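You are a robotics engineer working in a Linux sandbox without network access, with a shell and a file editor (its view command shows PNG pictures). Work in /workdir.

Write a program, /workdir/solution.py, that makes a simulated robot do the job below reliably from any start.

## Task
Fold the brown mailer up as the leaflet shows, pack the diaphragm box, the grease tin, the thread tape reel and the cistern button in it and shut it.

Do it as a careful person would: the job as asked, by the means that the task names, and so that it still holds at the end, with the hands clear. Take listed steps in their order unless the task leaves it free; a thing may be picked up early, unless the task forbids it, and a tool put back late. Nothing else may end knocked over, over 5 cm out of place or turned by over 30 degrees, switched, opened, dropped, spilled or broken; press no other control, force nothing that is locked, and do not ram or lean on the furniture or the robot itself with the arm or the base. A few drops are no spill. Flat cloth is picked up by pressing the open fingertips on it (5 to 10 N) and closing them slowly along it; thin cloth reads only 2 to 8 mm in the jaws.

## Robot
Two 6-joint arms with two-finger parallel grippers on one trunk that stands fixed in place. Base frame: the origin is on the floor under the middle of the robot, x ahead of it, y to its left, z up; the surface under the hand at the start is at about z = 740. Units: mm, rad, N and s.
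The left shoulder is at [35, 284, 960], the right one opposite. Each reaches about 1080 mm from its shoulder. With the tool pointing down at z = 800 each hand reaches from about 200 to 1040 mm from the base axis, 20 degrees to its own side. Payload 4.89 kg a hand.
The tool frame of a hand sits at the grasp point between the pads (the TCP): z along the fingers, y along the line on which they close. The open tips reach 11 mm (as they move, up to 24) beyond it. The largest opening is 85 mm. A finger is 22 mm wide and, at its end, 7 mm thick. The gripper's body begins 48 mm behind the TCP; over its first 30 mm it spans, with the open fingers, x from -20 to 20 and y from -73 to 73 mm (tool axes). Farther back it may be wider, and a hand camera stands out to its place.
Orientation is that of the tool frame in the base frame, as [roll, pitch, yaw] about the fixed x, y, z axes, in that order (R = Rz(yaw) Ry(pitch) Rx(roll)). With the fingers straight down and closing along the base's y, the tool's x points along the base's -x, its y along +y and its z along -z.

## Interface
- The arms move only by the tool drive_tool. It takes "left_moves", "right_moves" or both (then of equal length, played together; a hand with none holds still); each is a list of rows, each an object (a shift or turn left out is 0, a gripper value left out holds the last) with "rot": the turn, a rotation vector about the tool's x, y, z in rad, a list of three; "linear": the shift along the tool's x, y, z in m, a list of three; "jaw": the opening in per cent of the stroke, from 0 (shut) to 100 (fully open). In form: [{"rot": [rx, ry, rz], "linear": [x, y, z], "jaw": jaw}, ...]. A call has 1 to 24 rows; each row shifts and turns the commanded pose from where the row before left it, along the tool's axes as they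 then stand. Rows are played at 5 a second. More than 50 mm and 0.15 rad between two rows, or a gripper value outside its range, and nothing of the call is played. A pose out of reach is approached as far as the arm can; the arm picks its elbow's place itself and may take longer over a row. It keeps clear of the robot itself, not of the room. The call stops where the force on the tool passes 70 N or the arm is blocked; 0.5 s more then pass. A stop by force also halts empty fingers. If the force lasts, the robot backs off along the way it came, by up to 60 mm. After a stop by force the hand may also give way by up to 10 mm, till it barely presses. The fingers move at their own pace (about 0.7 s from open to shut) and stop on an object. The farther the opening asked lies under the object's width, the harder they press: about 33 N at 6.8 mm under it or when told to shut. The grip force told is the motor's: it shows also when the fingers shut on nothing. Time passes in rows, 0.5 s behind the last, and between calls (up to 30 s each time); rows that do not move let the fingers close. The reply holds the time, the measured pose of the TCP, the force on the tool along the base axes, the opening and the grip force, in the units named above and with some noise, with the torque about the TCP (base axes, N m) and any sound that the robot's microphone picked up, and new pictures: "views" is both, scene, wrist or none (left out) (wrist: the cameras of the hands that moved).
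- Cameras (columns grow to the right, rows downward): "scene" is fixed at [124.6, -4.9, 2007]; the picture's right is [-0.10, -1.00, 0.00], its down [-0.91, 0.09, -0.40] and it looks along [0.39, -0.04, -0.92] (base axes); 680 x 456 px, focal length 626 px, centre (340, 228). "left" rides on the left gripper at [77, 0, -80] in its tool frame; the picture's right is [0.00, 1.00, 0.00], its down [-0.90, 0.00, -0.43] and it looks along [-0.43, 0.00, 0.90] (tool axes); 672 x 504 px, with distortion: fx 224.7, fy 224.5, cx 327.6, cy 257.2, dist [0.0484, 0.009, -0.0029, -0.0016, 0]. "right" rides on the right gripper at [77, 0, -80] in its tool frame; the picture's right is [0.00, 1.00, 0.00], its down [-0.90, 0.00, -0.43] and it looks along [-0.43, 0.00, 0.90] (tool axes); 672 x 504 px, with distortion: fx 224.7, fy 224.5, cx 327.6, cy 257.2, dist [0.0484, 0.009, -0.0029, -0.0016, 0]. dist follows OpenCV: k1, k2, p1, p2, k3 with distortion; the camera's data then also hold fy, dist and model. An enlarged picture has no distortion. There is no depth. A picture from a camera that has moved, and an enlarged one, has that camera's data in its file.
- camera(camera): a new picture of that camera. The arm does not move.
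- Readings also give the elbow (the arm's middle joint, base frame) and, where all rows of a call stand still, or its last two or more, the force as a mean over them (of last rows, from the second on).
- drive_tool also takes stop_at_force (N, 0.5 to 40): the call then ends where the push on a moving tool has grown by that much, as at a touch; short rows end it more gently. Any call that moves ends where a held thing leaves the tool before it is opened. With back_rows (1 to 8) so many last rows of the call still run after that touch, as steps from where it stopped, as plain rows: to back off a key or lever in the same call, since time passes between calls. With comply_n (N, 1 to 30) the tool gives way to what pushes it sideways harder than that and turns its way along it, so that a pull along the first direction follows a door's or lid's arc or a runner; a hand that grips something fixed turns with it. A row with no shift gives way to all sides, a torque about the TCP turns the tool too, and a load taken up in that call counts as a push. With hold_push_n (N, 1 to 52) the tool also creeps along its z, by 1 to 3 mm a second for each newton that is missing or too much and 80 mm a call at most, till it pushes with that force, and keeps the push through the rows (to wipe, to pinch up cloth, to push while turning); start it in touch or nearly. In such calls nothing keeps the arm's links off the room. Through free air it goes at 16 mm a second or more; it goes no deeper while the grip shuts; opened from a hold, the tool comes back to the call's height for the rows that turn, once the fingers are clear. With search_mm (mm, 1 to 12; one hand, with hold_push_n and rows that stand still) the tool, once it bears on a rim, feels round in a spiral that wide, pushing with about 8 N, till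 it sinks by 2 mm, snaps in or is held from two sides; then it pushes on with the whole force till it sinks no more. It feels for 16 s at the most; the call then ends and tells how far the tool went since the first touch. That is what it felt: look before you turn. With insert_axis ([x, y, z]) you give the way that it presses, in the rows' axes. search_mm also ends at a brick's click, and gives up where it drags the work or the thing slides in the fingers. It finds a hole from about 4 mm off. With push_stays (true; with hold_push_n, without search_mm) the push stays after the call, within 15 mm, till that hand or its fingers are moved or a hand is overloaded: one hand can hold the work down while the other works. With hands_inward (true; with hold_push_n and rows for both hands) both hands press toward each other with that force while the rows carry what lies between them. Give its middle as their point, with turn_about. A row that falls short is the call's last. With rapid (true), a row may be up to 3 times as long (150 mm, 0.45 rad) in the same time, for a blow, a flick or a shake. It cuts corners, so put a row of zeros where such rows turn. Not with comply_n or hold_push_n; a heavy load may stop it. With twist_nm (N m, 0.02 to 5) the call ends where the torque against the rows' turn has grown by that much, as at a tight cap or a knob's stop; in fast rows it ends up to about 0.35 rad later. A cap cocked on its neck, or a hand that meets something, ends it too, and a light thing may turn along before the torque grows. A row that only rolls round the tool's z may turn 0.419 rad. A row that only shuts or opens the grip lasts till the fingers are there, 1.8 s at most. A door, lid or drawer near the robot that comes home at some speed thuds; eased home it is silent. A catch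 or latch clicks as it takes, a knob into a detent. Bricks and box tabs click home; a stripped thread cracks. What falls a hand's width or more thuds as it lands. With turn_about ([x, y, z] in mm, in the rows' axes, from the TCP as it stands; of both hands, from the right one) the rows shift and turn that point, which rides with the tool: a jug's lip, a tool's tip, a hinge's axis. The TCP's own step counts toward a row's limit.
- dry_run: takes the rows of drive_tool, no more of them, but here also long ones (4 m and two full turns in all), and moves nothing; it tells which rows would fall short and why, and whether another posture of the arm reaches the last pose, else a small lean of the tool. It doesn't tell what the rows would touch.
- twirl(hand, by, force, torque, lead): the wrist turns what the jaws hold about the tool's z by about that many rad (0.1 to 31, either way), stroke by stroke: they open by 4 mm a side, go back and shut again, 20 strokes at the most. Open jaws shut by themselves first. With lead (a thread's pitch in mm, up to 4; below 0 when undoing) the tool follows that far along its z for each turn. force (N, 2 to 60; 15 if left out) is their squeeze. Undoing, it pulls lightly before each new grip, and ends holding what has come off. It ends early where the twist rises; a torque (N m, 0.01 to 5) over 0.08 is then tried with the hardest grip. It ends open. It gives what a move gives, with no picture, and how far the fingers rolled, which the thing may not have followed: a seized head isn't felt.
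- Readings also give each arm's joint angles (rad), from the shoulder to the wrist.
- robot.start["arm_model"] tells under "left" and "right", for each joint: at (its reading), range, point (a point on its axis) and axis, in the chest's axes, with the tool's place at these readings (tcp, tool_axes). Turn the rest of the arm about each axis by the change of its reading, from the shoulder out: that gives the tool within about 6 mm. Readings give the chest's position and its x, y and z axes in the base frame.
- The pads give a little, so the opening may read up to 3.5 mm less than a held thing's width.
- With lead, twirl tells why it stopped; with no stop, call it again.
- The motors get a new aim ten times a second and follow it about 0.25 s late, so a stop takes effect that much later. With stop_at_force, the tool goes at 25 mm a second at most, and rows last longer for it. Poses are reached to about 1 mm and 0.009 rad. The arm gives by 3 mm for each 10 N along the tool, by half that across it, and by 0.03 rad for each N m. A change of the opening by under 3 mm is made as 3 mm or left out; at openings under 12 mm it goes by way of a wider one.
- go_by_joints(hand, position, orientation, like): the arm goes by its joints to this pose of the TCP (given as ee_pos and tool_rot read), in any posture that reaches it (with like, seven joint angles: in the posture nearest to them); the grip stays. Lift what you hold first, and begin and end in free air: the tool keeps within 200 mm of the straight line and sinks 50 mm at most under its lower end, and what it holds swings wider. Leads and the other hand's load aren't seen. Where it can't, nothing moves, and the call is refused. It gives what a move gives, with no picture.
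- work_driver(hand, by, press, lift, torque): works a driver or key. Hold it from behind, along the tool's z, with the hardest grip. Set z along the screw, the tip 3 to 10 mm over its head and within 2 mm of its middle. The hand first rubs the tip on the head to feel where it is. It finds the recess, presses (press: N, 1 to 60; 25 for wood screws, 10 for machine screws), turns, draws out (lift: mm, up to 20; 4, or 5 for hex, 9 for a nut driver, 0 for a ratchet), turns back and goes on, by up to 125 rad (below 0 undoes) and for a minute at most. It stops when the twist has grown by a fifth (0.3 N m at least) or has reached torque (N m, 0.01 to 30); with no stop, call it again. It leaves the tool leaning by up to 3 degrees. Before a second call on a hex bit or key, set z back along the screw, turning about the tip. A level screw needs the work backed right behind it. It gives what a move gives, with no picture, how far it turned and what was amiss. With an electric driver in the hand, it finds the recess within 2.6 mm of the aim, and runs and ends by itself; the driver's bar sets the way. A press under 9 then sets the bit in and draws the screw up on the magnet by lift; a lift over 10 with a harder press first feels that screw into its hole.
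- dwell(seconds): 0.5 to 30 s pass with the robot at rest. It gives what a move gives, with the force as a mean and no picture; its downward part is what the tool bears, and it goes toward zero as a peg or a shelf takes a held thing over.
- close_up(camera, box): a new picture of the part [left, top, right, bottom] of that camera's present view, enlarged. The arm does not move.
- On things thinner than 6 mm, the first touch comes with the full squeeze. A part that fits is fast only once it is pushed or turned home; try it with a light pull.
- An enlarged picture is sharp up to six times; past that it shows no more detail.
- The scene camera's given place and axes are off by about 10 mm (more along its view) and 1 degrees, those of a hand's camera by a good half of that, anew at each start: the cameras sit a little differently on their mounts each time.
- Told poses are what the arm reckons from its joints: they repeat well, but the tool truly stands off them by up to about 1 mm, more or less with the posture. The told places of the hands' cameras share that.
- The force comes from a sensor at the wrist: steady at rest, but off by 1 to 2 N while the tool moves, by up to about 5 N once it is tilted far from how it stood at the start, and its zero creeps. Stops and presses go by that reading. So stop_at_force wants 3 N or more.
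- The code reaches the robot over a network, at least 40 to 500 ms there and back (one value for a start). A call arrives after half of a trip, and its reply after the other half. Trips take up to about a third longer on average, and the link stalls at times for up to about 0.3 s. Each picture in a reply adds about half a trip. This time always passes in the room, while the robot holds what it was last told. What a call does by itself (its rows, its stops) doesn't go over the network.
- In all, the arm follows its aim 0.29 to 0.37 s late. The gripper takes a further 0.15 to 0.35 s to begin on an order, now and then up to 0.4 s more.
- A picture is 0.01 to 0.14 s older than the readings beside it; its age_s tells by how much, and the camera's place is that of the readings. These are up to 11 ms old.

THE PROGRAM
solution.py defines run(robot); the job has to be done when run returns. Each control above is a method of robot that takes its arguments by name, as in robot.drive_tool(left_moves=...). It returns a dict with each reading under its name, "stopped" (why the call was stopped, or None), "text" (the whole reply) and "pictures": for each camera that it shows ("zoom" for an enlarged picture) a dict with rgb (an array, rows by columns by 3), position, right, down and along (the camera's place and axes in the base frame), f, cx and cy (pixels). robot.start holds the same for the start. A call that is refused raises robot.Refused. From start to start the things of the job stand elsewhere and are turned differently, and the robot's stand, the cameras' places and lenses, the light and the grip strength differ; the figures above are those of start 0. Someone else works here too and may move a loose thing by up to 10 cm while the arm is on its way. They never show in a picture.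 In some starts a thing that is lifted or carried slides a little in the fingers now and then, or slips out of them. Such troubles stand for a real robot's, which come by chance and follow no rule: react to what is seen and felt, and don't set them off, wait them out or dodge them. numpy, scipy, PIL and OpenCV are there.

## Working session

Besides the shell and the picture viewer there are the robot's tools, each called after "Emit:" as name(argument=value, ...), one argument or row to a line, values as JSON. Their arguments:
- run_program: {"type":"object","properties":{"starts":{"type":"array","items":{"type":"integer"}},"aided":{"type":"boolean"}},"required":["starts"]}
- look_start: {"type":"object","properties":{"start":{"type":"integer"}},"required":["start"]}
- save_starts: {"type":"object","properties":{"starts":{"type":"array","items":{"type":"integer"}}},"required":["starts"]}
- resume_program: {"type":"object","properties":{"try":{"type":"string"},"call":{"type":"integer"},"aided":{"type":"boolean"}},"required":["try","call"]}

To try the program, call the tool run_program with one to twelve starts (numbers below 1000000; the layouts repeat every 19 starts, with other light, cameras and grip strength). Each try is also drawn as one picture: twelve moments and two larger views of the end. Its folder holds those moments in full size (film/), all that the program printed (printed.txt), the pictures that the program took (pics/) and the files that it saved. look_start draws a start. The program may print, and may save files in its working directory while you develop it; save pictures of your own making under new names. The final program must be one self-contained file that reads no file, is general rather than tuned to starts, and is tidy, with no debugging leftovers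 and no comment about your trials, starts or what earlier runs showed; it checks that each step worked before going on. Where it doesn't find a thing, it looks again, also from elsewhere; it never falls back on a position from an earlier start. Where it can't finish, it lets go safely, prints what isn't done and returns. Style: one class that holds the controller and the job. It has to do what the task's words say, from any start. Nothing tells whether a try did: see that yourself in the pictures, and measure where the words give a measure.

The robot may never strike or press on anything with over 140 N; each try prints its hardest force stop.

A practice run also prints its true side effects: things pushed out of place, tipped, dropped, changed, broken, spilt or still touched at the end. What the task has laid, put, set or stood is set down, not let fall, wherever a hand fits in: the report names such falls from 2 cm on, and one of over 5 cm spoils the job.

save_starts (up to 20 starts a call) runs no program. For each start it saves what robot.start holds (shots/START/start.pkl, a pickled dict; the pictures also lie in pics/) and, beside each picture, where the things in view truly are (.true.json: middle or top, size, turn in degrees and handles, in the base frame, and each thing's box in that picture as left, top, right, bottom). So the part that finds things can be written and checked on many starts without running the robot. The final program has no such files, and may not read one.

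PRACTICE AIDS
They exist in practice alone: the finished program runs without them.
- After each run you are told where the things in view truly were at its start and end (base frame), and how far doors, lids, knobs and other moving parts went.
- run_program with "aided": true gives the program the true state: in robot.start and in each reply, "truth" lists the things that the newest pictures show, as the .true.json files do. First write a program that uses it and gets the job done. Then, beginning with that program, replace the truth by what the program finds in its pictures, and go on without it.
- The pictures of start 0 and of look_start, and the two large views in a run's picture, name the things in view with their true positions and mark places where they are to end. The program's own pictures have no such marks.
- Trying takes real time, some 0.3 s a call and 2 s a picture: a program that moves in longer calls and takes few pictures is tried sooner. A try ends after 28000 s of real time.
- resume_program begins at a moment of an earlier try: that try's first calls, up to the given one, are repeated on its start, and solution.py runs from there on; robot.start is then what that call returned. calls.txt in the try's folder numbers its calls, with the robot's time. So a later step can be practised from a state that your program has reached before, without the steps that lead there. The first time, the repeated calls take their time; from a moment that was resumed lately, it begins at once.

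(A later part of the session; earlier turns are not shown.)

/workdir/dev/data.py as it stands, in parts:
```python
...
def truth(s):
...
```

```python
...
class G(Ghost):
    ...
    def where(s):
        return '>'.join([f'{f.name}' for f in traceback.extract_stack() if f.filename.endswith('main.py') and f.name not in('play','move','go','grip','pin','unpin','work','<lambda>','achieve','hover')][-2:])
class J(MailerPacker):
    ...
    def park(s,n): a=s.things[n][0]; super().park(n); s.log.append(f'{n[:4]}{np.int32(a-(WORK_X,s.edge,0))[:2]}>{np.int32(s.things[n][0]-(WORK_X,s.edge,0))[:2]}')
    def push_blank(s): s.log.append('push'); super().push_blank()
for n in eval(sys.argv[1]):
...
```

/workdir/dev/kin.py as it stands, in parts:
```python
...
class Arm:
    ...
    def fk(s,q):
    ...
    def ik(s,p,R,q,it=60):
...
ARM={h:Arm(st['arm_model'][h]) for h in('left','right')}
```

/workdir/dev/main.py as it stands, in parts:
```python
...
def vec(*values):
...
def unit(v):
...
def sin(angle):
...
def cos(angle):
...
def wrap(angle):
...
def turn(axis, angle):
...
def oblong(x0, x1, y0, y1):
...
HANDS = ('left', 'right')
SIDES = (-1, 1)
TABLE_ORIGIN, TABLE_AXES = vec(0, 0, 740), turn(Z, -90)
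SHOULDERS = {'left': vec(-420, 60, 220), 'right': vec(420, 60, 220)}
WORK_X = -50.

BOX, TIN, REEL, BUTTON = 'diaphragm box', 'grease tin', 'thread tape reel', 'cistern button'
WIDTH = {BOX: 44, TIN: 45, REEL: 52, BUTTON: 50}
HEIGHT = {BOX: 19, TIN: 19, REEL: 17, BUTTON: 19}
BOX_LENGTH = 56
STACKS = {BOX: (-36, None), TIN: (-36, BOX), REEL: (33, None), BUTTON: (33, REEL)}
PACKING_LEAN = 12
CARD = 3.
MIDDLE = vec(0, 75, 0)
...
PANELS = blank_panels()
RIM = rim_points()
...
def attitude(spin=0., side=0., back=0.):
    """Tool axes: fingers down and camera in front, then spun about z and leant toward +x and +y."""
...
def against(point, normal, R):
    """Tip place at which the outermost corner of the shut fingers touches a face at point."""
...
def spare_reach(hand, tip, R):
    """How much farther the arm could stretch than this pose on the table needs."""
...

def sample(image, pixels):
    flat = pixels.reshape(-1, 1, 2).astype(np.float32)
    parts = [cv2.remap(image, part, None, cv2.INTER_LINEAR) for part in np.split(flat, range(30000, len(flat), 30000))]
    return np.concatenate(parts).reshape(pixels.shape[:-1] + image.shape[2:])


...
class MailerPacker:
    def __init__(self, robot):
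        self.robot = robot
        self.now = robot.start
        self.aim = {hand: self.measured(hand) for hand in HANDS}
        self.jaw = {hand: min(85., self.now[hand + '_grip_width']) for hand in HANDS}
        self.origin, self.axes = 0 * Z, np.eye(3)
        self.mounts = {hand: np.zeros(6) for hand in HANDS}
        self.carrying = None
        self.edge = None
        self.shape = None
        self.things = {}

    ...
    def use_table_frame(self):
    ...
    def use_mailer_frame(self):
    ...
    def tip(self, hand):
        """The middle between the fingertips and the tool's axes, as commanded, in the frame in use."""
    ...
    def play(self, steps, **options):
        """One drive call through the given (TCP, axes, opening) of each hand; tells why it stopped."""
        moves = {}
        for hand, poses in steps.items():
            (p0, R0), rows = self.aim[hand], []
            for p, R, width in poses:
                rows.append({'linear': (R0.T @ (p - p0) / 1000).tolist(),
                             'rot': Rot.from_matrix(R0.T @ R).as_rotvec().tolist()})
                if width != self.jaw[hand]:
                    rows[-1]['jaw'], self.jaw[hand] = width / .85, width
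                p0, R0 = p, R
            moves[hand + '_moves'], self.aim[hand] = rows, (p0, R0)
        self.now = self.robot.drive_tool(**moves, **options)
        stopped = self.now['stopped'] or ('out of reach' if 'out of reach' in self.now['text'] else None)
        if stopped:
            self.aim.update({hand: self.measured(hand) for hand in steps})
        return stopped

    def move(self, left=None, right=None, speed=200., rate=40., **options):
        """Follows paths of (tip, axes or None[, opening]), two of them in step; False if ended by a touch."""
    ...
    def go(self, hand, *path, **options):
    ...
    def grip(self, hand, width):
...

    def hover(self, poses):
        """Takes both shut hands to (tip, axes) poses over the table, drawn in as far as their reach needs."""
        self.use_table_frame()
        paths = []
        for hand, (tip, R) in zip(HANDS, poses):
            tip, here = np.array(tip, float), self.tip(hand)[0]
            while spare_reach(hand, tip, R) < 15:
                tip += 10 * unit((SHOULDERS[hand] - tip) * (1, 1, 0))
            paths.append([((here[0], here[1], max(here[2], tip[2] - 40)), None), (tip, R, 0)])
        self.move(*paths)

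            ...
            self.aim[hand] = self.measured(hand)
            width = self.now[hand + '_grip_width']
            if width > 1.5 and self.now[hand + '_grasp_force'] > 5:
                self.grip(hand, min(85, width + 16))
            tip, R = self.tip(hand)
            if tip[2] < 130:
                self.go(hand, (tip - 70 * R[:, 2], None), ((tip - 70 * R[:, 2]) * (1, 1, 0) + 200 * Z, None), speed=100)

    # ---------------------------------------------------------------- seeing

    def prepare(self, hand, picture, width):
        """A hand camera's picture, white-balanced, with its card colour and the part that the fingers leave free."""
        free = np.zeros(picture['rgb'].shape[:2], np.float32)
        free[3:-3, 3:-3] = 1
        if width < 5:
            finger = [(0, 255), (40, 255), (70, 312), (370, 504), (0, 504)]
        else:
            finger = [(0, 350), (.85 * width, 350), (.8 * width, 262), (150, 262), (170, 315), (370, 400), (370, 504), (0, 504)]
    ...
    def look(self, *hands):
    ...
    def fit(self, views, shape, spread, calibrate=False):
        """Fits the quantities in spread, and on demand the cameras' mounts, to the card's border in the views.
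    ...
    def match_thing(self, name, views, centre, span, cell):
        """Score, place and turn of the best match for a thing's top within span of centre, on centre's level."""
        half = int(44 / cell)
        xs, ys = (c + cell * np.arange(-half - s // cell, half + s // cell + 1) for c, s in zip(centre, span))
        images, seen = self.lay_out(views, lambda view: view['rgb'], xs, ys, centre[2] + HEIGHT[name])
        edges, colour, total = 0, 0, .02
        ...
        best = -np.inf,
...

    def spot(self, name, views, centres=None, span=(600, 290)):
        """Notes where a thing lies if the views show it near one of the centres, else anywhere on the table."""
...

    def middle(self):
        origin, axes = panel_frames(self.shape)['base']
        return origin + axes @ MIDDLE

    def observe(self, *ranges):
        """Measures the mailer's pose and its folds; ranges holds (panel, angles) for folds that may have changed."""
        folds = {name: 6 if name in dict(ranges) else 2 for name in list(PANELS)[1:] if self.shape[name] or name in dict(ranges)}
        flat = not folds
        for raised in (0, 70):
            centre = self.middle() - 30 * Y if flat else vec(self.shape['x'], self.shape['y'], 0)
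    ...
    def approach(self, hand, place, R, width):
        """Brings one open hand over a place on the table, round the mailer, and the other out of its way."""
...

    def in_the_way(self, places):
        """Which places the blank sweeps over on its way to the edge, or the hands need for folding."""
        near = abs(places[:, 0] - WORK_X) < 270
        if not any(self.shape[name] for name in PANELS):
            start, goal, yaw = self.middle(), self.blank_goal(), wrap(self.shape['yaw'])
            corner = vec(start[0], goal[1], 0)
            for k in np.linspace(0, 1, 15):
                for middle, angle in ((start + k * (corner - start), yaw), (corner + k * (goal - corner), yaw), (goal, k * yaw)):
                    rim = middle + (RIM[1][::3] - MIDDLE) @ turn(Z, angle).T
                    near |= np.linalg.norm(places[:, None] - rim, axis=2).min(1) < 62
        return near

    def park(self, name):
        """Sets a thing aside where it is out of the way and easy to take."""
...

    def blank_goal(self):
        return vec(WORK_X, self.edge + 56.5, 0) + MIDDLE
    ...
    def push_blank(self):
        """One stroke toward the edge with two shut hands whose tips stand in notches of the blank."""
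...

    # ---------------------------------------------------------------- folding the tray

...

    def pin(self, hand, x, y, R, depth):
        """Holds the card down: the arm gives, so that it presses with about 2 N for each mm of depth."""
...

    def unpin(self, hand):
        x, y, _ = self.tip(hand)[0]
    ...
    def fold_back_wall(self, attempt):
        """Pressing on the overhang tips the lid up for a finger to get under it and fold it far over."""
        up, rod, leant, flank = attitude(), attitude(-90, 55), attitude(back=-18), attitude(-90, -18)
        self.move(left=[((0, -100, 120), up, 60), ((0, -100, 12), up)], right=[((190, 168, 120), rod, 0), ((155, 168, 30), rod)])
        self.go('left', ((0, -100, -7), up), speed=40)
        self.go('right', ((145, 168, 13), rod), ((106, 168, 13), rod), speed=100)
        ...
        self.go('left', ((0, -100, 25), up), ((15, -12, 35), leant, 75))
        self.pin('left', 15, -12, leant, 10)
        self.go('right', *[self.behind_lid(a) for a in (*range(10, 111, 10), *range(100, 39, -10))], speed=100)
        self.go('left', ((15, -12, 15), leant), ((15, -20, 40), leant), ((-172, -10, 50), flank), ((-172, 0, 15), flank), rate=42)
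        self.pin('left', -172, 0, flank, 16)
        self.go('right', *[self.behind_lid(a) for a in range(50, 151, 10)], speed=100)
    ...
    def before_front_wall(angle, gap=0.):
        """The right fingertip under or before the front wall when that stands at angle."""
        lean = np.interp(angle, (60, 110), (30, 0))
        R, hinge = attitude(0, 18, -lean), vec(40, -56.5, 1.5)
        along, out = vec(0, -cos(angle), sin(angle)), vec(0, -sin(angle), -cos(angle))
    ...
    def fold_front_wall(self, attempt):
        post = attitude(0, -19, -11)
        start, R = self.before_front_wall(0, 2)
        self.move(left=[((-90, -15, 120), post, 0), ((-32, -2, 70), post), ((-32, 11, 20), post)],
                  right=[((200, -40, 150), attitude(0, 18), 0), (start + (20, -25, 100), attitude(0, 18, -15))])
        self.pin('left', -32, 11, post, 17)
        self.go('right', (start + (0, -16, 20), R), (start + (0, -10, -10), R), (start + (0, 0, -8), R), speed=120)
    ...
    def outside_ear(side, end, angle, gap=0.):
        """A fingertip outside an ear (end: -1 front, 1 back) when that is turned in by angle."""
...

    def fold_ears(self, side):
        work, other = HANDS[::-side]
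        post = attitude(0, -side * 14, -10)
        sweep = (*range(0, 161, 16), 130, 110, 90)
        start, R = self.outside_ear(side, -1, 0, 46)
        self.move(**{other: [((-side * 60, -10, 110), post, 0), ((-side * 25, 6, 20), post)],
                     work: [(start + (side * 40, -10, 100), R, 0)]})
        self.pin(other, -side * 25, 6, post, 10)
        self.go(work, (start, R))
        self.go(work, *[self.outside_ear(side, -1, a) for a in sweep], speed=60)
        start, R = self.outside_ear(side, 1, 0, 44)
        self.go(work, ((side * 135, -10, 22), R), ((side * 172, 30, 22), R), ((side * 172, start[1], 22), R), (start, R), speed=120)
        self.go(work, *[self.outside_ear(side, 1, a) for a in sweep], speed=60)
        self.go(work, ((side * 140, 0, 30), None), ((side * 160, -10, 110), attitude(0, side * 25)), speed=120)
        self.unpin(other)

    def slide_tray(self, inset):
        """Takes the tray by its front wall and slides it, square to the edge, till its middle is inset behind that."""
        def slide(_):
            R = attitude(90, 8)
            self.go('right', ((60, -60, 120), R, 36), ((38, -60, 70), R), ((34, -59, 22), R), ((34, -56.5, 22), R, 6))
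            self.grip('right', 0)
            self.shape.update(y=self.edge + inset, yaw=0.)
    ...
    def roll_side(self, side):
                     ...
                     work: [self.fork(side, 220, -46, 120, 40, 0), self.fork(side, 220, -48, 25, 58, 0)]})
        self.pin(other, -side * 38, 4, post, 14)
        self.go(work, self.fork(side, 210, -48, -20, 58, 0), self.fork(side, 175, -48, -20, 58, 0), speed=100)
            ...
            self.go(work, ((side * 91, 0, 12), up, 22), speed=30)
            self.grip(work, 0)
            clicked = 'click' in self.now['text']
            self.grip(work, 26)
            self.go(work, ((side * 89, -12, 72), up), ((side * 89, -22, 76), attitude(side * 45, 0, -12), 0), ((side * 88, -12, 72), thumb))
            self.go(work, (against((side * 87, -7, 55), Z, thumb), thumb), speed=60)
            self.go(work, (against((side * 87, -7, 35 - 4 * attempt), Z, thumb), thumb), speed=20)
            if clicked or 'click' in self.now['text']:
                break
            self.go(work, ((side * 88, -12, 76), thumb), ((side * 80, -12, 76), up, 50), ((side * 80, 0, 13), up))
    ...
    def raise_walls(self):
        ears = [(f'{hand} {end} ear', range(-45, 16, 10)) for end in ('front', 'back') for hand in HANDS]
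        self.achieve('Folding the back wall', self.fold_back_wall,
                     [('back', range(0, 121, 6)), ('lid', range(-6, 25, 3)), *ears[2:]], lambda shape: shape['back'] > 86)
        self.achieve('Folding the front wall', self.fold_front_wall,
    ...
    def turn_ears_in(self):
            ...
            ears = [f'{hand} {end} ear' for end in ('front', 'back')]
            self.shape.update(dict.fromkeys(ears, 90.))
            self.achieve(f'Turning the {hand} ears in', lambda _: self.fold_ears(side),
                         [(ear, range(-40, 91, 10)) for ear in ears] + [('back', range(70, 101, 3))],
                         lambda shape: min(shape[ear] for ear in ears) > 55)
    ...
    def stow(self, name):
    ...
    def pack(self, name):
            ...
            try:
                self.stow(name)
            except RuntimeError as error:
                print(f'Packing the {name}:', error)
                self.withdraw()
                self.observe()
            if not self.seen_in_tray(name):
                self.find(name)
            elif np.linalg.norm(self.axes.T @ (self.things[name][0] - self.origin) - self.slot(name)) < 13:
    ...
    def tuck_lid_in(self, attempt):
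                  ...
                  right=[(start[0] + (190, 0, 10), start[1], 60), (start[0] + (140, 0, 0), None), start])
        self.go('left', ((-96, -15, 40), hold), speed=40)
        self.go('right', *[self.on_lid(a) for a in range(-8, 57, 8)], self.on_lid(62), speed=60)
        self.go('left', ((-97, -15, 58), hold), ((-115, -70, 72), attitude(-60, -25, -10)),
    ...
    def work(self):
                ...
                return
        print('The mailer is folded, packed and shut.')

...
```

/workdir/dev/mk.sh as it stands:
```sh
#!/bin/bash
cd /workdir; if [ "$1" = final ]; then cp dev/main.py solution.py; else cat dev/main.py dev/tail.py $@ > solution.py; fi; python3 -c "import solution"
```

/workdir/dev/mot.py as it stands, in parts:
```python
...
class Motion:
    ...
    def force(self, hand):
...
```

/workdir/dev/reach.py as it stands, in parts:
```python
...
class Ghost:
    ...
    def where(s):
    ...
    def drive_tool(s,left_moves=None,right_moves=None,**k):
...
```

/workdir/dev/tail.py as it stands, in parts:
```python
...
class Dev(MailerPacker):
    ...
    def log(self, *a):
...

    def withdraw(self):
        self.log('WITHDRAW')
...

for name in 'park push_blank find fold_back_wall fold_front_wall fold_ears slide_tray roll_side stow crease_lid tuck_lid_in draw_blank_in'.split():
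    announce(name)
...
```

```bash
cd /workdir/dev; cat > /tmp/ly.py <<'E'
import sys; sys.path.insert(0,'/workdir/dev')
from data import truth; from main import *
EDGE={0:370,1:570,2:420,3:470,4:420,5:420,6:470,7:520,8:570,9:420,10:520,11:420,12:420,13:470,14:420,15:470,16:420,17:420,18:520}
for n in range(19):
    T=truth(n); t=T['brown mailer']; to=lambda c:TABLE_AXES.T@(vec(*c)*(1,1,0))
    p=to(t['centre']); yaw=wrap(t['yaw']+90.); m=p+turn(Z,yaw)@MIDDLE
    print(n,EDGE[n],f'yaw {yaw:.0f} mid ({m[0]:.0f},{m[1]-EDGE[n]:.0f})',*[f"{k[:4]}{tuple(int(v) for v in (to(T[k]['centre'])-(0,EDGE[n],0))[:2])}" for k in T if not k.startswith('brown')])
E
python3 /tmp/ly.py; cat data.py; sed -n 70,80p ../runs/038_start0/calls.txt | cut -c1-200
```

```text
0 370 yaw -14 mid (-19,238) diap(-272, 67) grea(-179, 375) thre(262, 205) cist(256, 316)
1 570 yaw -16 mid (250,187) diap(-195, 131) grea(53, 346) thre(480, 119) cist(492, 201)
2 420 yaw 32 mid (-63,211) diap(-392, 220) grea(-287, 127) thre(389, 161) cist(296, 275)
3 470 yaw 78 mid (-99,305) diap(-348, 204) grea(-201, 65) thre(330, 131) cist(295, 411)
4 420 yaw -117 mid (80,240) diap(-300, 169) grea(-148, 334) thre(356, 337) cist(330, 230)
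5 420 yaw 155 mid (-87,248) diap(-267, 91) grea(-354, 253) thre(314, 363) cist(197, 344)
6 470 yaw 14 mid (-128,262) diap(-321, 363) grea(-468, 71) thre(285, 117) cist(124, 98)
7 520 yaw -25 mid (-67,273) diap(-318, 371) grea(-375, 135) thre(238, 168) cist(119, 43)
8 570 yaw 167 mid (105,135) diap(-331, 426) grea(-179, 222) thre(346, 73) cist(383, 242)
9 420 yaw 21 mid (-73,221) diap(-320, 194) grea(-269, 285) thre(238, 151) cist(180, 320)
10 520 yaw 165 mid (-176,171) diap(-399, 244) grea(-477, 137) thre(207, 51) cist(137, 267)
11 420 yaw 0 mid (-57,267) diap(-339, 143) grea(-460, 193) thre(212, 158) cist(148, 59)
12 420 yaw -43 mid (45,260) diap(-235, 275) grea(-291, 153) thre(243, 162) cist(316, 286)
13 470 yaw -180 mid (-148,199) diap(-349, 102) grea(-368, 182) thre(140, 122) cist(253, 137)
14 420 yaw 7 mid (-22,190) diap(-293, 191) grea(-225, 57) thre(389, 159) cist(204, 286)
15 470 yaw 135 mid (-106,129) diap(-403, 118) grea(-319, 297) thre(323, 265) cist(129, 275)
16 420 yaw -117 mid (-2,214) diap(-220, 324) grea(-349, 184) thre(165, 366) cist(311, 267)
17 420 yaw -38 mid (184,244) diap(-136, 375) grea(-194, 125) thre(441, 104) cist(421, 215)
18 520 yaw 14 mid (-55,209) diap(-407, 345) grea(-510, 116) thre(249, 116) cist(183, 275)
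import sys,glob,json,cv2,numpy as np,pickle
sys.path.insert(0,'/workdir/dev')
def pic(fn):
    d=json.load(open(fn+'.json')); d={k:(np.array(v) if isinstance(v,list) else v) for k,v in d.items()}; d['rgb']=cv2.imread(fn+'.png')[...,::-1].copy(); return d
def truth(s):
    T={}
    for c in('left','right','scene'): T.update({t['name']:t for t in json.load(open(f'/workdir/shots/{s%19}/pics/000_{c}.true.json'))['things']})
    return T
def views(j,run,nums=None):
    V=[]
    for f in sorted(glob.glob(f'/workdir/runs/{run}/pics/*.png')):
        n,h=f.split('/')[-1][:-4].split('_')
        if h in('left','right') and (nums is None or int(n) in nums): V.append(j.prepare(h,pic(f[:-4]),85 if int(n)==0 else 0)); V[-1]['n']=int(n)
    return V
def bare(C):
    j=C.__new__(C); j.mounts={h:np.zeros(6) for h in('left','right')}; return j
def overlay(j,V,M,fn='/tmp/a.png',cols=2,zoom=1.4):
    ims=[]
    for v,m in zip(V,M):
        a=cv2.resize(np.uint8(v['rgb'][...,::-1]*(.8+.4*v['free'][...,None])*1.1).copy(),None,fx=zoom,fy=zoom,interpolation=cv2.INTER_CUBIC)
        for p,n,o,f in zip(m['pixel'],m['normal'],m['offset'],m['found']):
            q=(p-o*n+.5)*zoom-.5; cv2.circle(a,tuple(np.int32(q*16)),20,(0,0,255) if not f else (0,255,0) if abs(o)<1.2 else (255,0,255),-1,16,4)
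        ims.append(a)
    while len(ims)%cols: ims.append(ims[0]*0)
    cv2.imwrite(fn,np.vstack([np.hstack(ims[i:i+cols]) for i in range(0,len(ims),cols)]))
70 156.9 s drive_tool
71 158.2 s drive_tool
72 161.3 s drive_tool
73 162.9 s drive_tool
74 164.8 s drive_tool
75 166.3 s drive_tool
76 169.7 s drive_tool
77 171.0 s drive_tool
78 173.6 s drive_tool
79 176.6 s drive_tool
80 179.5 s drive_tool
```

```bash
cd /workdir/dev; cp main.py main_038.py; python3 - <<'E'
import re
s=open('main.py').read()
a=s.index("    def in_the_way(self, places):"); b=s.index("    def park(self, name):")
s=s[:a]+'''    def in_the_way(self, places):
        """Which places the blank sweeps over on its way to the edge, or the hands need for folding."""
        near = abs(places[:, 0] - WORK_X) < 270
        if self.flat():
            rim = np.vstack([RIM[1][::3], oblong3(-160, 160, -75, 75)]) - MIDDLE
            for middle, yaw in self.blank_route():
                near |= np.linalg.norm(places[:, None] - middle - rim @ turn(Z, yaw).T, axis=2).min(1) < 62
        return near

'''.replace("oblong3(-160, 160, -75, 75)","[(x, y, 0) for x, y in oblong(-160, 160, -75, 75)]")+s[b:]
a=s.index("    def blank_goal(self):"); b=s.index("    # ---------------------------------------------------------------- folding the tray")
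s=s[:a]+'''    def blank_route(self):
        """The blank's middle and yaw, step by step: toward the edge, along it, round, and out over it."""
        (x, y, _), yaw = self.middle(), wrap(self.shape['yaw'] - 15) + 15
        turning = WORK_X + 2 * max(0, self.edge - 530) * (yaw < -85), self.edge + 150
        stations = vec((x, y, yaw), (x, turning[1], yaw), (*turning, yaw), (*turning, 0), (WORK_X, self.edge + OVER_EDGE + MIDDLE[1], 0))
        return [(vec(x, y, 0), yaw) for a, b in zip(stations, stations[1:])
                for x, y, yaw in np.linspace(a, b, 1 + math.ceil(max(abs(b - a) / (20, 20, 5))))[1:]]

    def shove(self, holds, route):
        """Sets each shut hand against the card's edge at a hold (tip, way out, axes) and takes it along a route."""
        shape, start = self.shape, self.middle()
        self.move(*[[(p + out + 110 * Z, R, 0)] for p, out, R in holds], rate=42)
        if self.flat():
            self.shape, agreement = self.fit(self.look(*HANDS), shape, dict(x=10, y=10, yaw=5))
            moved, self.shape = np.linalg.norm(self.middle() - start), shape
            if agreement < .6 or moved > 4:
                return
        holds = [(against(p + .7 * Z, Z, R), out, R) for p, out, R in holds]
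        self.move(*[[(p + out + 8 * Z, R)] for p, out, R in holds])
        self.move(*[[(p + out, R), (p, R)] for p, out, R in holds], speed=40)
        self.use_table_frame()
        self.move(*[[(middle + turn(Z, yaw) @ (p - MIDDLE), turn(Z, yaw) @ R) for middle, yaw in route] for p, _, R in holds], speed=110)
        middle, yaw = route[-1]
        x, y, _ = middle - turn(Z, yaw) @ MIDDLE
        self.shape = {**shape, 'x': x, 'y': y, 'yaw': wrap(yaw)}
        self.use_mailer_frame()
        self.move(*[[(p + out / 3 + z * Z, R) for z in (0, 110)] for p, out, R in holds])

    def draw_blank_in(self):
        """Presses on the blank with one hand and draws it nearer, for when it lies too far off for both."""
        start, R = self.middle() - 50 * Y + CARD * Z, attitude(back=-25)
        hand = HANDS[int(start[0] > 0)]
        self.approach(hand, start, R, 0)
        self.go(hand, (start + 15 * Z, R))
        self.press(hand, start, 10)
        end = self.tip(hand)[0] - 70 * Y
        self.go(hand, (end, R), speed=50)
        self.go(hand, (end + 100 * Z, R))

    def turn_blank(self):
        """Holds the blank between two diagonally opposite notches and takes it as far as the arms allow."""
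        self.use_mailer_frame()
        route, best, least = self.blank_route(), None, np.inf
        yaw = route[0][1]
        for x, y in oblong(-1, 1, -1, 1):
            notch, out = vec(150.3 * x, 65.7 * y, 0), vec(11 * x, 11 * y, 0)
            slant = wrap(math.degrees(math.atan2(notch[1], notch[0])) + yaw)
            spare = min(spare_reach(hand, self.origin + self.axes @ (notch + out) * s, attitude()) for hand, s in zip(HANDS, SIDES))
            part = [step for step in route if abs(slant + step[1] - yaw) <= max(71, abs(slant)) + .1]
            cost = abs(part[-1][1]) + abs(slant) / 10
            if abs(slant) < 76 and spare > 0 and cost < least:
                R = attitude(spin=0 if cos((yaw + part[-1][1]) / 2) > 0 else 180)
                best, least = ([(s * notch, s * out, R) for s in SIDES], part), cost
        if best:
            self.shove(*best)
        else:
            self.draw_blank_in()

    def square_up(self, play=3):
        """Pushes the two linings till the front wall's crease lies on the table's edge, within play."""
        for _ in range(4):
            self.use_mailer_frame()
            goal = vec(self.middle()[0], self.edge + OVER_EDGE + MIDDLE[1], 0)
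            ways = vec(*[self.edge + OVER_EDGE - (self.origin + self.axes @ (s * 174, 0, 0))[1] for s in SIDES])
            if abs(ways.mean()) < play and abs(ways[1] - ways[0]) < 4 * play:
                return
            ends = np.where(ways + .35 * ways[::-1] > 0, -1, 1)
            self.shove([(vec(s * 174, end * 63.2, 0), 12 * end * Y, attitude(0, s * 12)) for s, end in zip(SIDES, ends)], [(goal, 0.)])
            self.observe()
        raise RuntimeError("the mailer could not be set square at the table's edge")

    def place_blank(self):
        for _ in range(14):
            blocking = [name for name, (place, _) in self.things.items() if self.in_the_way(place[None])[0]]
            for name in blocking:
                self.park(name)
            if not blocking:
                if abs(wrap(self.shape['yaw'])) < 8 and abs(self.middle()[0] - WORK_X) < 15:
                    return self.square_up()
                self.turn_blank()
            views = self.observe()
            for name in WIDTH:
                self.spot(name, views)
        raise RuntimeError("the blank could not be brought to the table's edge")

'''+s[b:]
s=s.replace("WORK_X = -50.\n","WORK_X, OVER_EDGE = -50., 56.5\n")
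s=s.replace('''    def middle(self):
''','''    def flat(self):
        return not any(self.shape[name] for name in PANELS)

    def middle(self):
''')
# pressing
a=s.index("    def pin(self, hand, x, y, R, depth):"); b=s.index("    def unpin(self, hand):")
s=s[:a]+s[b:]
s=s.replace('''    def hover(self, poses):''','''    def press(self, hand, point, force):
        """Lowers the fingertips, which hover over point, till the arm has given enough to press with this force."""
        R, idle, depth = self.tip(hand)[1], self.now[hand + '_force'][2], force / 4.5
        for _ in range(3):
            self.go(hand, (against(point, Z, R) - depth * Z, R), speed=35)
            felt = self.now[hand + '_force'][2] - idle
            if felt > .88 * force:
                break
            depth = min(force / 1.4, depth + (force - felt) / max(2.4, felt / depth))

    def hover(self, poses):''')
s=s.replace("self.pin('left', 15, -12, leant, 10)","self.press('left', (15, -12, CARD), 21)")
s=s.replace("self.pin('left', -172, 0, flank, 16)","self.press('left', (-172, 0, CARD), 35)")
s=s.replace("self.pin('left', -32, 11, post, 17)","self.press('left', (-32, 11, CARD), 36)")
s=s.replace("self.pin(other, -side * 25, 6, post, 10)","self.press(other, (-side * 25, 6, CARD), 28)")
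s=s.replace("self.pin(other, -side * 38, 4, post, 14)","self.press(other, (-side * 38, 4, CARD), 33)")
s=s.replace("""        self.go('left', ((-96, -15, 40), hold), speed=40)
""","""        self.press('left', (-96, -15, 51), 23)
""")
s=s.replace("""            self.grip(work, 0)
            clicked = 'click' in self.now['text']
""","""            self.grip(work, 0)
""")
s=s.replace("""            self.go(work, (against((side * 87, -7, 35 - 4 * attempt), Z, thumb), thumb), speed=20)
            if clicked or 'click' in self.now['text']:
""","""            self.press(work, (side * 87, -7, 51), 31 + 8 * attempt)
            if self.clicks > clicks:
""")
s=s.replace("""        work, other = HANDS[::-side]
        post, up, thumb =""","""        (work, other), clicks = HANDS[::-side], self.clicks
        post, up, thumb =""")
s=s.replace("""        self.carrying = None
        self.edge = None""","""        self.carrying = None
        self.clicks = 0
        self.edge = None""")
s=s.replace("""        self.now = self.robot.drive_tool(**moves, **options)
""","""        self.now = self.robot.drive_tool(**moves, **options)
        self.clicks += self.now['text'].count('click')
""")
s=s.replace("""        flat = not folds
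""","""        flat = not folds
""")
open('main.py','w').write(s)
E
grep -n "pin(" main.py; cat > /tmp/low.py <<'E'
import sys; sys.path.insert(0,'/workdir/dev')
from kin import ARM; from main import *
def low(hand,tip,R,origin):
    p=TABLE_ORIGIN+TABLE_AXES@(origin+tip-R[:,2]*24.2); A=ARM[hand]; q,e=A.ik(p,TABLE_AXES@R,A.at.copy()); P=A.fk(q)[2]
    return np.round([math.hypot(max(0,c[0]-170),max(0,c[2]-798))-60 for c in P[3:]]),np.int32(P[3:]).tolist(),e<1e-3
def bfw(angle,gap,L,S,x=40):
        lean = np.interp(angle, (60, 110), (L, 0))
        R, hinge = attitude(0, S, -lean), vec(x, -56.5, 1.5)
        along, out = vec(0, -cos(angle), sin(angle)), vec(0, -sin(angle), -cos(angle))
        face, down = vec(0, cos(lean), sin(lean)), vec(0, sin(lean), -cos(lean))
        return hinge + 48 * along + 1.5 * out + 14 * down - (11 + gap) * face, R
o=vec(-45,370+58,0)
for L,S in((30,18),(30,10),(30,0),(24,18),(24,10),(20,18)):
    st,R=bfw(0,2,L,S)
    print(L,S,low('right',st+(0,-16,20),R,o)[0],low('right',st+(0,-10,-10),R,o),np.round(st))
E
python3 /tmp/low.py; ls ../runs/018*; cat ../runs/018*/printed.txt | head -50
```

```text
766:    def unpin(self, hand):
822:        self.unpin('left')
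849:        self.unpin(other)
902:        self.unpin(other)
30 18 [58. 48. 37.] (array([34., 17., 18.]), [[223, -223, 875], [127, -139, 875], [230, -46, 848]], np.True_) [  40. -109.  -19.]
30 10 [76. 65. 39.] (array([50., 35., 20.]), [[225, -188, 893], [124, -112, 892], [227, -23, 853]], np.True_) [  40. -109.  -19.]
30 0 [95. 84. 41.] (array([69., 54., 20.]), [[230, -144, 911], [124, -75, 911], [226, 5, 855]], np.True_) [  40. -109.  -19.]
24 18 [80. 66. 51.] (array([56., 36., 34.]), [[235, -228, 894], [143, -139, 894], [243, -46, 856]], np.True_) [  40. -111.  -18.]
24 10 [98. 84. 54.] (array([73., 54., 35.]), [[239, -192, 911], [142, -111, 911], [240, -23, 861]], np.True_) [  40. -111.  -18.]
20 18 [94. 77. 60.] (array([71., 48., 43.]), [[244, -230, 905], [155, -139, 905], [252, -46, 860]], np.True_) [  40. -112.  -18.]
calls.txt
film
film.png
pics
printed.txt
solution.py
y 0
front ['....', '...B', '...B', '..BB', 'BBBB']
flap ['....', '....', '....', '....']
fork .... ear .. ...
y 100
front ['....', '...B', '...B', '.BBB', 'BBBB']
flap ['....', '....', '....', '....']
fork .... ear .. ...
["right hand would fall short: row 1 (row 1: the arm would meet the robot's body; short by 26.0 mm and 0.07 rad; no clear posture reaches the last pose ", "right hand would fall short: row 1 (row 1: the arm would meet the robot's body; short by 4.0 mm and 0.017 rad; no clear posture reaches the last pose ", "right hand would fall short: row 1 (row 1: the arm would meet the robot's body; short by 3.0 mm and 0.0 rad; no clear posture reaches the last pose fr", "right hand would fall short: row 1 (row 1: the arm would meet the robot's body; short by 42.0 mm and 0.14 rad; another posture of the arm reaches the "]
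```

```bash
cd /workdir/dev; python3 - <<'E'
s=open('main.py').read()
def rep(a,b):
    global s
    assert s.count(a)==1,(a,s.count(a)); s=s.replace(a,b)
rep("""        lean = np.interp(angle, (60, 110), (30, 0))
        R, hinge = attitude(0, 18, -lean)""","""        lean = np.interp(angle, (66, 110), (24, 0))
        R, hinge = attitude(0, 17, -lean)""")
a=s.index("    def fold_ears(self, side):"); b=s.index("    def slide_tray(self, inset):")
s=s[:a]+'''    def fold_ears(self, side):
        """Sweeps the front ear and then the back ear of one side far in, so that they spring back about square."""
        work, other = HANDS[::-side]
        post, ears = attitude(0, -side * 14, -10), [f'{work} {end} ear' for end in ('front', 'back')]
        self.square_up(12)
        front, back = ([self.outside_ear(side, end, angle, 26)]
                       + [self.outside_ear(side, end, a) for a in (*np.arange(160, angle - 1, -16)[::-1], 130, 110, 90)]
                       for end, angle in zip(SIDES, np.clip([self.shape[ear] for ear in ears], -75, 0)))
        self.move(**{other: [((-side * 60, -10, 110), post, 0), ((-side * 25, 6, 20), post)],
                     work: [(front[0][0] + (side * 40, -10, 100), front[0][1], 0)]})
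        self.press(other, (-side * 25, 6, CARD), 28)
        self.go(work, front[0])
        self.go(work, *front[1:], speed=60)
        start, R = back[0]
        self.go(work, *[((x, y, 22), R) for x, y in ((side * 135, -10), (side * 172, 30), (side * 172, 120), (start[0], 120))],
                back[0], speed=130)
        self.go(work, *back[1:], speed=60)
        self.go(work, ((side * 140, 0, 30), None), ((side * 160, -10, 110), attitude(0, side * 25)), speed=120)
        self.unpin(other)
        self.shape.update(dict.fromkeys(ears, 80.))

'''+s[b:]
rep("""            self.shape.update(dict.fromkeys(ears, 90.))
""","")
rep("[(ear, range(-40, 91, 10)) for ear in ears]","[(ear, range(-80, 91, 10)) for ear in ears]")
rep("ears = [(f'{hand} {end} ear', range(-45, 16, 10))","ears = [(f'{hand} {end} ear', range(-65, 16, 10))")
rep("""                     [('back', range(0, 121, 6)), ('lid', range(-6, 25, 3)), *ears[2:]], lambda shape: shape['back'] > 86)""",
"""                     [('back', range(0, 121, 6)), ('lid', range(-6, 25, 3)), ('right wing', range(0, 41, 8)), *ears[2:]],
                     lambda shape: shape['back'] > 86)""")
rep("""        up, rod, leant, flank = attitude(), attitude(-90, 55), attitude(back=-18), attitude(-90, -18)
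""","""        up, rod, leant, flank = attitude(), attitude(-90, 55), attitude(back=-18), attitude(-90, -18)
        self.square_up()
""")
rep("""        start, R = self.before_front_wall(0, 2)
""","""        start, R = self.before_front_wall(0, 2)
        self.square_up(5)
""")
rep("""                if abs(wrap(self.shape['yaw'])) < 8 and abs(self.middle()[0] - WORK_X) < 15:
                    return self.square_up()
                self.turn_blank()
""","""                if abs(wrap(self.shape['yaw'])) < 8 and abs(self.middle()[0] - WORK_X) < 15:
                    return self.square_up()
                self.attempt('Turning the blank', self.turn_blank)
""")
rep("""            self.use_mailer_frame()
            try:
                action(attempt)
            except RuntimeError as error:
                print(f'{what}:', error)
                self.withdraw()
            self.observe(*ranges)
""","""            self.use_mailer_frame()
            self.attempt(what, action, attempt)
            self.observe(*ranges)
""")
rep('''    # ---------------------------------------------------------------- seeing
''','''    def attempt(self, what, action, *arguments):
        """Does an action and tells whether it ran through; if not, the hands are drawn back."""
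        try:
            action(*arguments)
        except RuntimeError as error:
            print(f'{what}:', error)
            self.withdraw()
            return False
        return True

    # ---------------------------------------------------------------- seeing
''')
rep("""            try:
                self.stow(name)
            except RuntimeError as error:
                print(f'Packing the {name}:', error)
                self.withdraw()
                self.observe()
""","""            if not self.attempt(f'Packing the {name}', self.stow, name):
                self.observe()
""")
rep("BOX_LENGTH = 56\n","OUTLINE_LEVEL = {BOX: 19, TIN: 18, REEL: 15, BUTTON: 15}\nBOX_LENGTH = 56\n")
rep("xs, ys, centre[2] + HEIGHT[name])","xs, ys, centre[2] + OUTLINE_LEVEL[name])")
open('main.py','w').write(s)
t=open('tail.py').read()
t=t.replace("'park push_blank find","'park turn_blank find")
t=t.replace("""    def withdraw(self):""","""    def press(self, hand, point, force):
        idle = self.now[hand + '_force'][2]
        super().press(hand, point, force)
        self.log('    press', hand[0], force, f"{self.now[hand + '_force'][2] - idle:.0f}N z={self.tip(hand)[0][2]:.1f} clicks {self.clicks}")

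    def shove(self, holds, route):
        self.log('    shove', np.int32(holds[1][0][:2]), 'to', np.int32(route[-1][0][:2] - (0, self.edge)), round(route[-1][1]))
        super().shove(holds, route)

    def withdraw(self):""")
open('tail.py','w').write(t)
g=open('ghost.py').read()
g=g.replace("    def push_blank(s): s.log.append('push'); super().push_blank()","    def shove(s,h,r): s.log.append(f'shove{r[-1][1]:.0f}'); super().shove(h,r)\n    def draw_blank_in(s): s.log.append('DRAW'); super().draw_blank_in(); s.shape['y']-=45\n    def press(s,h,p,f): R=s.tip(h)[1]; s.go(h,(against(p,Z,R)-5*Z,R)); s.robot.t+=1.2")
g=g.replace("'pin','unpin'","'press','attempt','unpin'").replace("low=12","low=30")
open('ghost.py','w').write(g)
E
(python3 ghost.py "(0,1,2,3,4,5,6,7,8,9)" 8 > /tmp/g1.txt 2>&1 &  python3 ghost.py "(10,11,12,13,14,15,16,17,18)" 8 > /tmp/g2.txt 2>&1; wait); cat /tmp/g1.txt /tmp/g2.txt | sed 's/The mailer is folded, packed and shut./OK/' | cut -c1-220
```

```text
0 370 OK
   t 558 diap[-222   67]>[-290  100] grea[-129  375]>[-290  290] shove0
   turn_ears_in>fold_ears left joint3 6
   roll_sides>roll_side right joint3 7
   shut>tuck_lid_in left joint3 7
1 570 OK
   t 591 diap[-145  131]>[-290  130] grea[103 346]>[500 290] thre[530 119]>[550 110] shove0
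   observe>look_from right wall 15
   turn_blank>shove right wall 34
2 420 OK
   t 534 grea[-237  127]>[-290  130] shove0
3 470 OK
   t 563 diap[-298  204]>[-320  200] grea[-151   65]>[-290   70] shove0
   turn_blank>shove right reach 6
4 420 OK
   t 582 diap[-250  169]>[-300  200] grea[-98 334]>[-340  290] shove-88 shove0
5 420 OK
   t 579 diap[-217   91]>[-290   90] cist[247 344]>[290 290] shove90 shove0
6 470 OK
   t 535 cist[174  98]>[290 210] shove0
7 520 OK
   t 558 diap[-268  371]>[-300  290] cist[169  43]>[290  70] shove0
8 570 OK
   t 589 grea[-129  222]>[-290  220] shove88 shove0 diap[-281  426]>[-360  290]
   observe>look_from left reach -0
9 420 OK
   t 555 grea[-219  285]>[-290  290] cist[230 320]>[290 290] shove0
10 520 OK
   t 599 diap[-349  244]>[-380  250] thre[257  51]>[300  70] cist[187 267]>[290 270] shove90 shove0
11 420 OK
   t 552 thre[262 158]>[290 160] cist[198  59]>[330  70] shove0
12 420 OK
   t 582 diap[-185  275]>[-290  270] grea[-241  153]>[-310  150] thre[293 162]>[340 160] shove0
13 470 OK
   t 577 grea[-318  182]>[-370  180] thre[190 122]>[290 240] shove90 shove0
14 420 OK
   t 577 diap[-243  191]>[-290  190] grea[-175   57]>[-290   70] cist[254 286]>[290 290] shove0
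15 470 OK
   t 576 grea[-269  297]>[-290  290] cist[179 275]>[300 200] shove90 shove0
16 420 OK
   t 578 diap[-170  324]>[-290  290] thre[215 366]>[310 180] shove-88 shove0
17 420 OK
   t 565 diap[-86 375]>[-290  290] grea[-144  125]>[-300  100] shove0
18 520 OK
   t 533 cist[233 275]>[290 270] shove0
```

```bash
cd /workdir/dev; python3 - <<'E'
s=open('main.py').read()
def rep(a,b):
    global s
    assert s.count(a)==1,(a,s.count(a)); s=s.replace(a,b)
rep("""            tip, here = np.array(tip, float), self.tip(hand)[0]
            while spare_reach(hand, tip, R) < 15:
                tip += 10 * unit((SHOULDERS[hand] - tip) * (1, 1, 0))
            paths.append([((here[0], here[1], max(here[2], tip[2] - 40)), None), (tip, R, 0)])
""","""            here, held = self.tip(hand)
            here[2] = max(here[2], tip[2] - 40)
            paths.append([(drawn_in(hand, here, held), held), (drawn_in(hand, tip, R), R, 0)])
""")
rep('''def sample(image, pixels):''','''def drawn_in(hand, tip, R):
    while spare_reach(hand, tip, R) < 15:
        tip = tip + 10 * unit((SHOULDERS[hand] - tip) * (1, 1, 0))
    return tip


def sample(image, pixels):''')
open('main.py','w').write(s)
E
python3 ghost.py "(8,)" 5; ./mk.sh
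```

```text
8 570 The mailer is folded, packed and shut.
   t 590 grea[-129  222]>[-290  220] shove88 shove0 diap[-281  426]>[-360  290]
```

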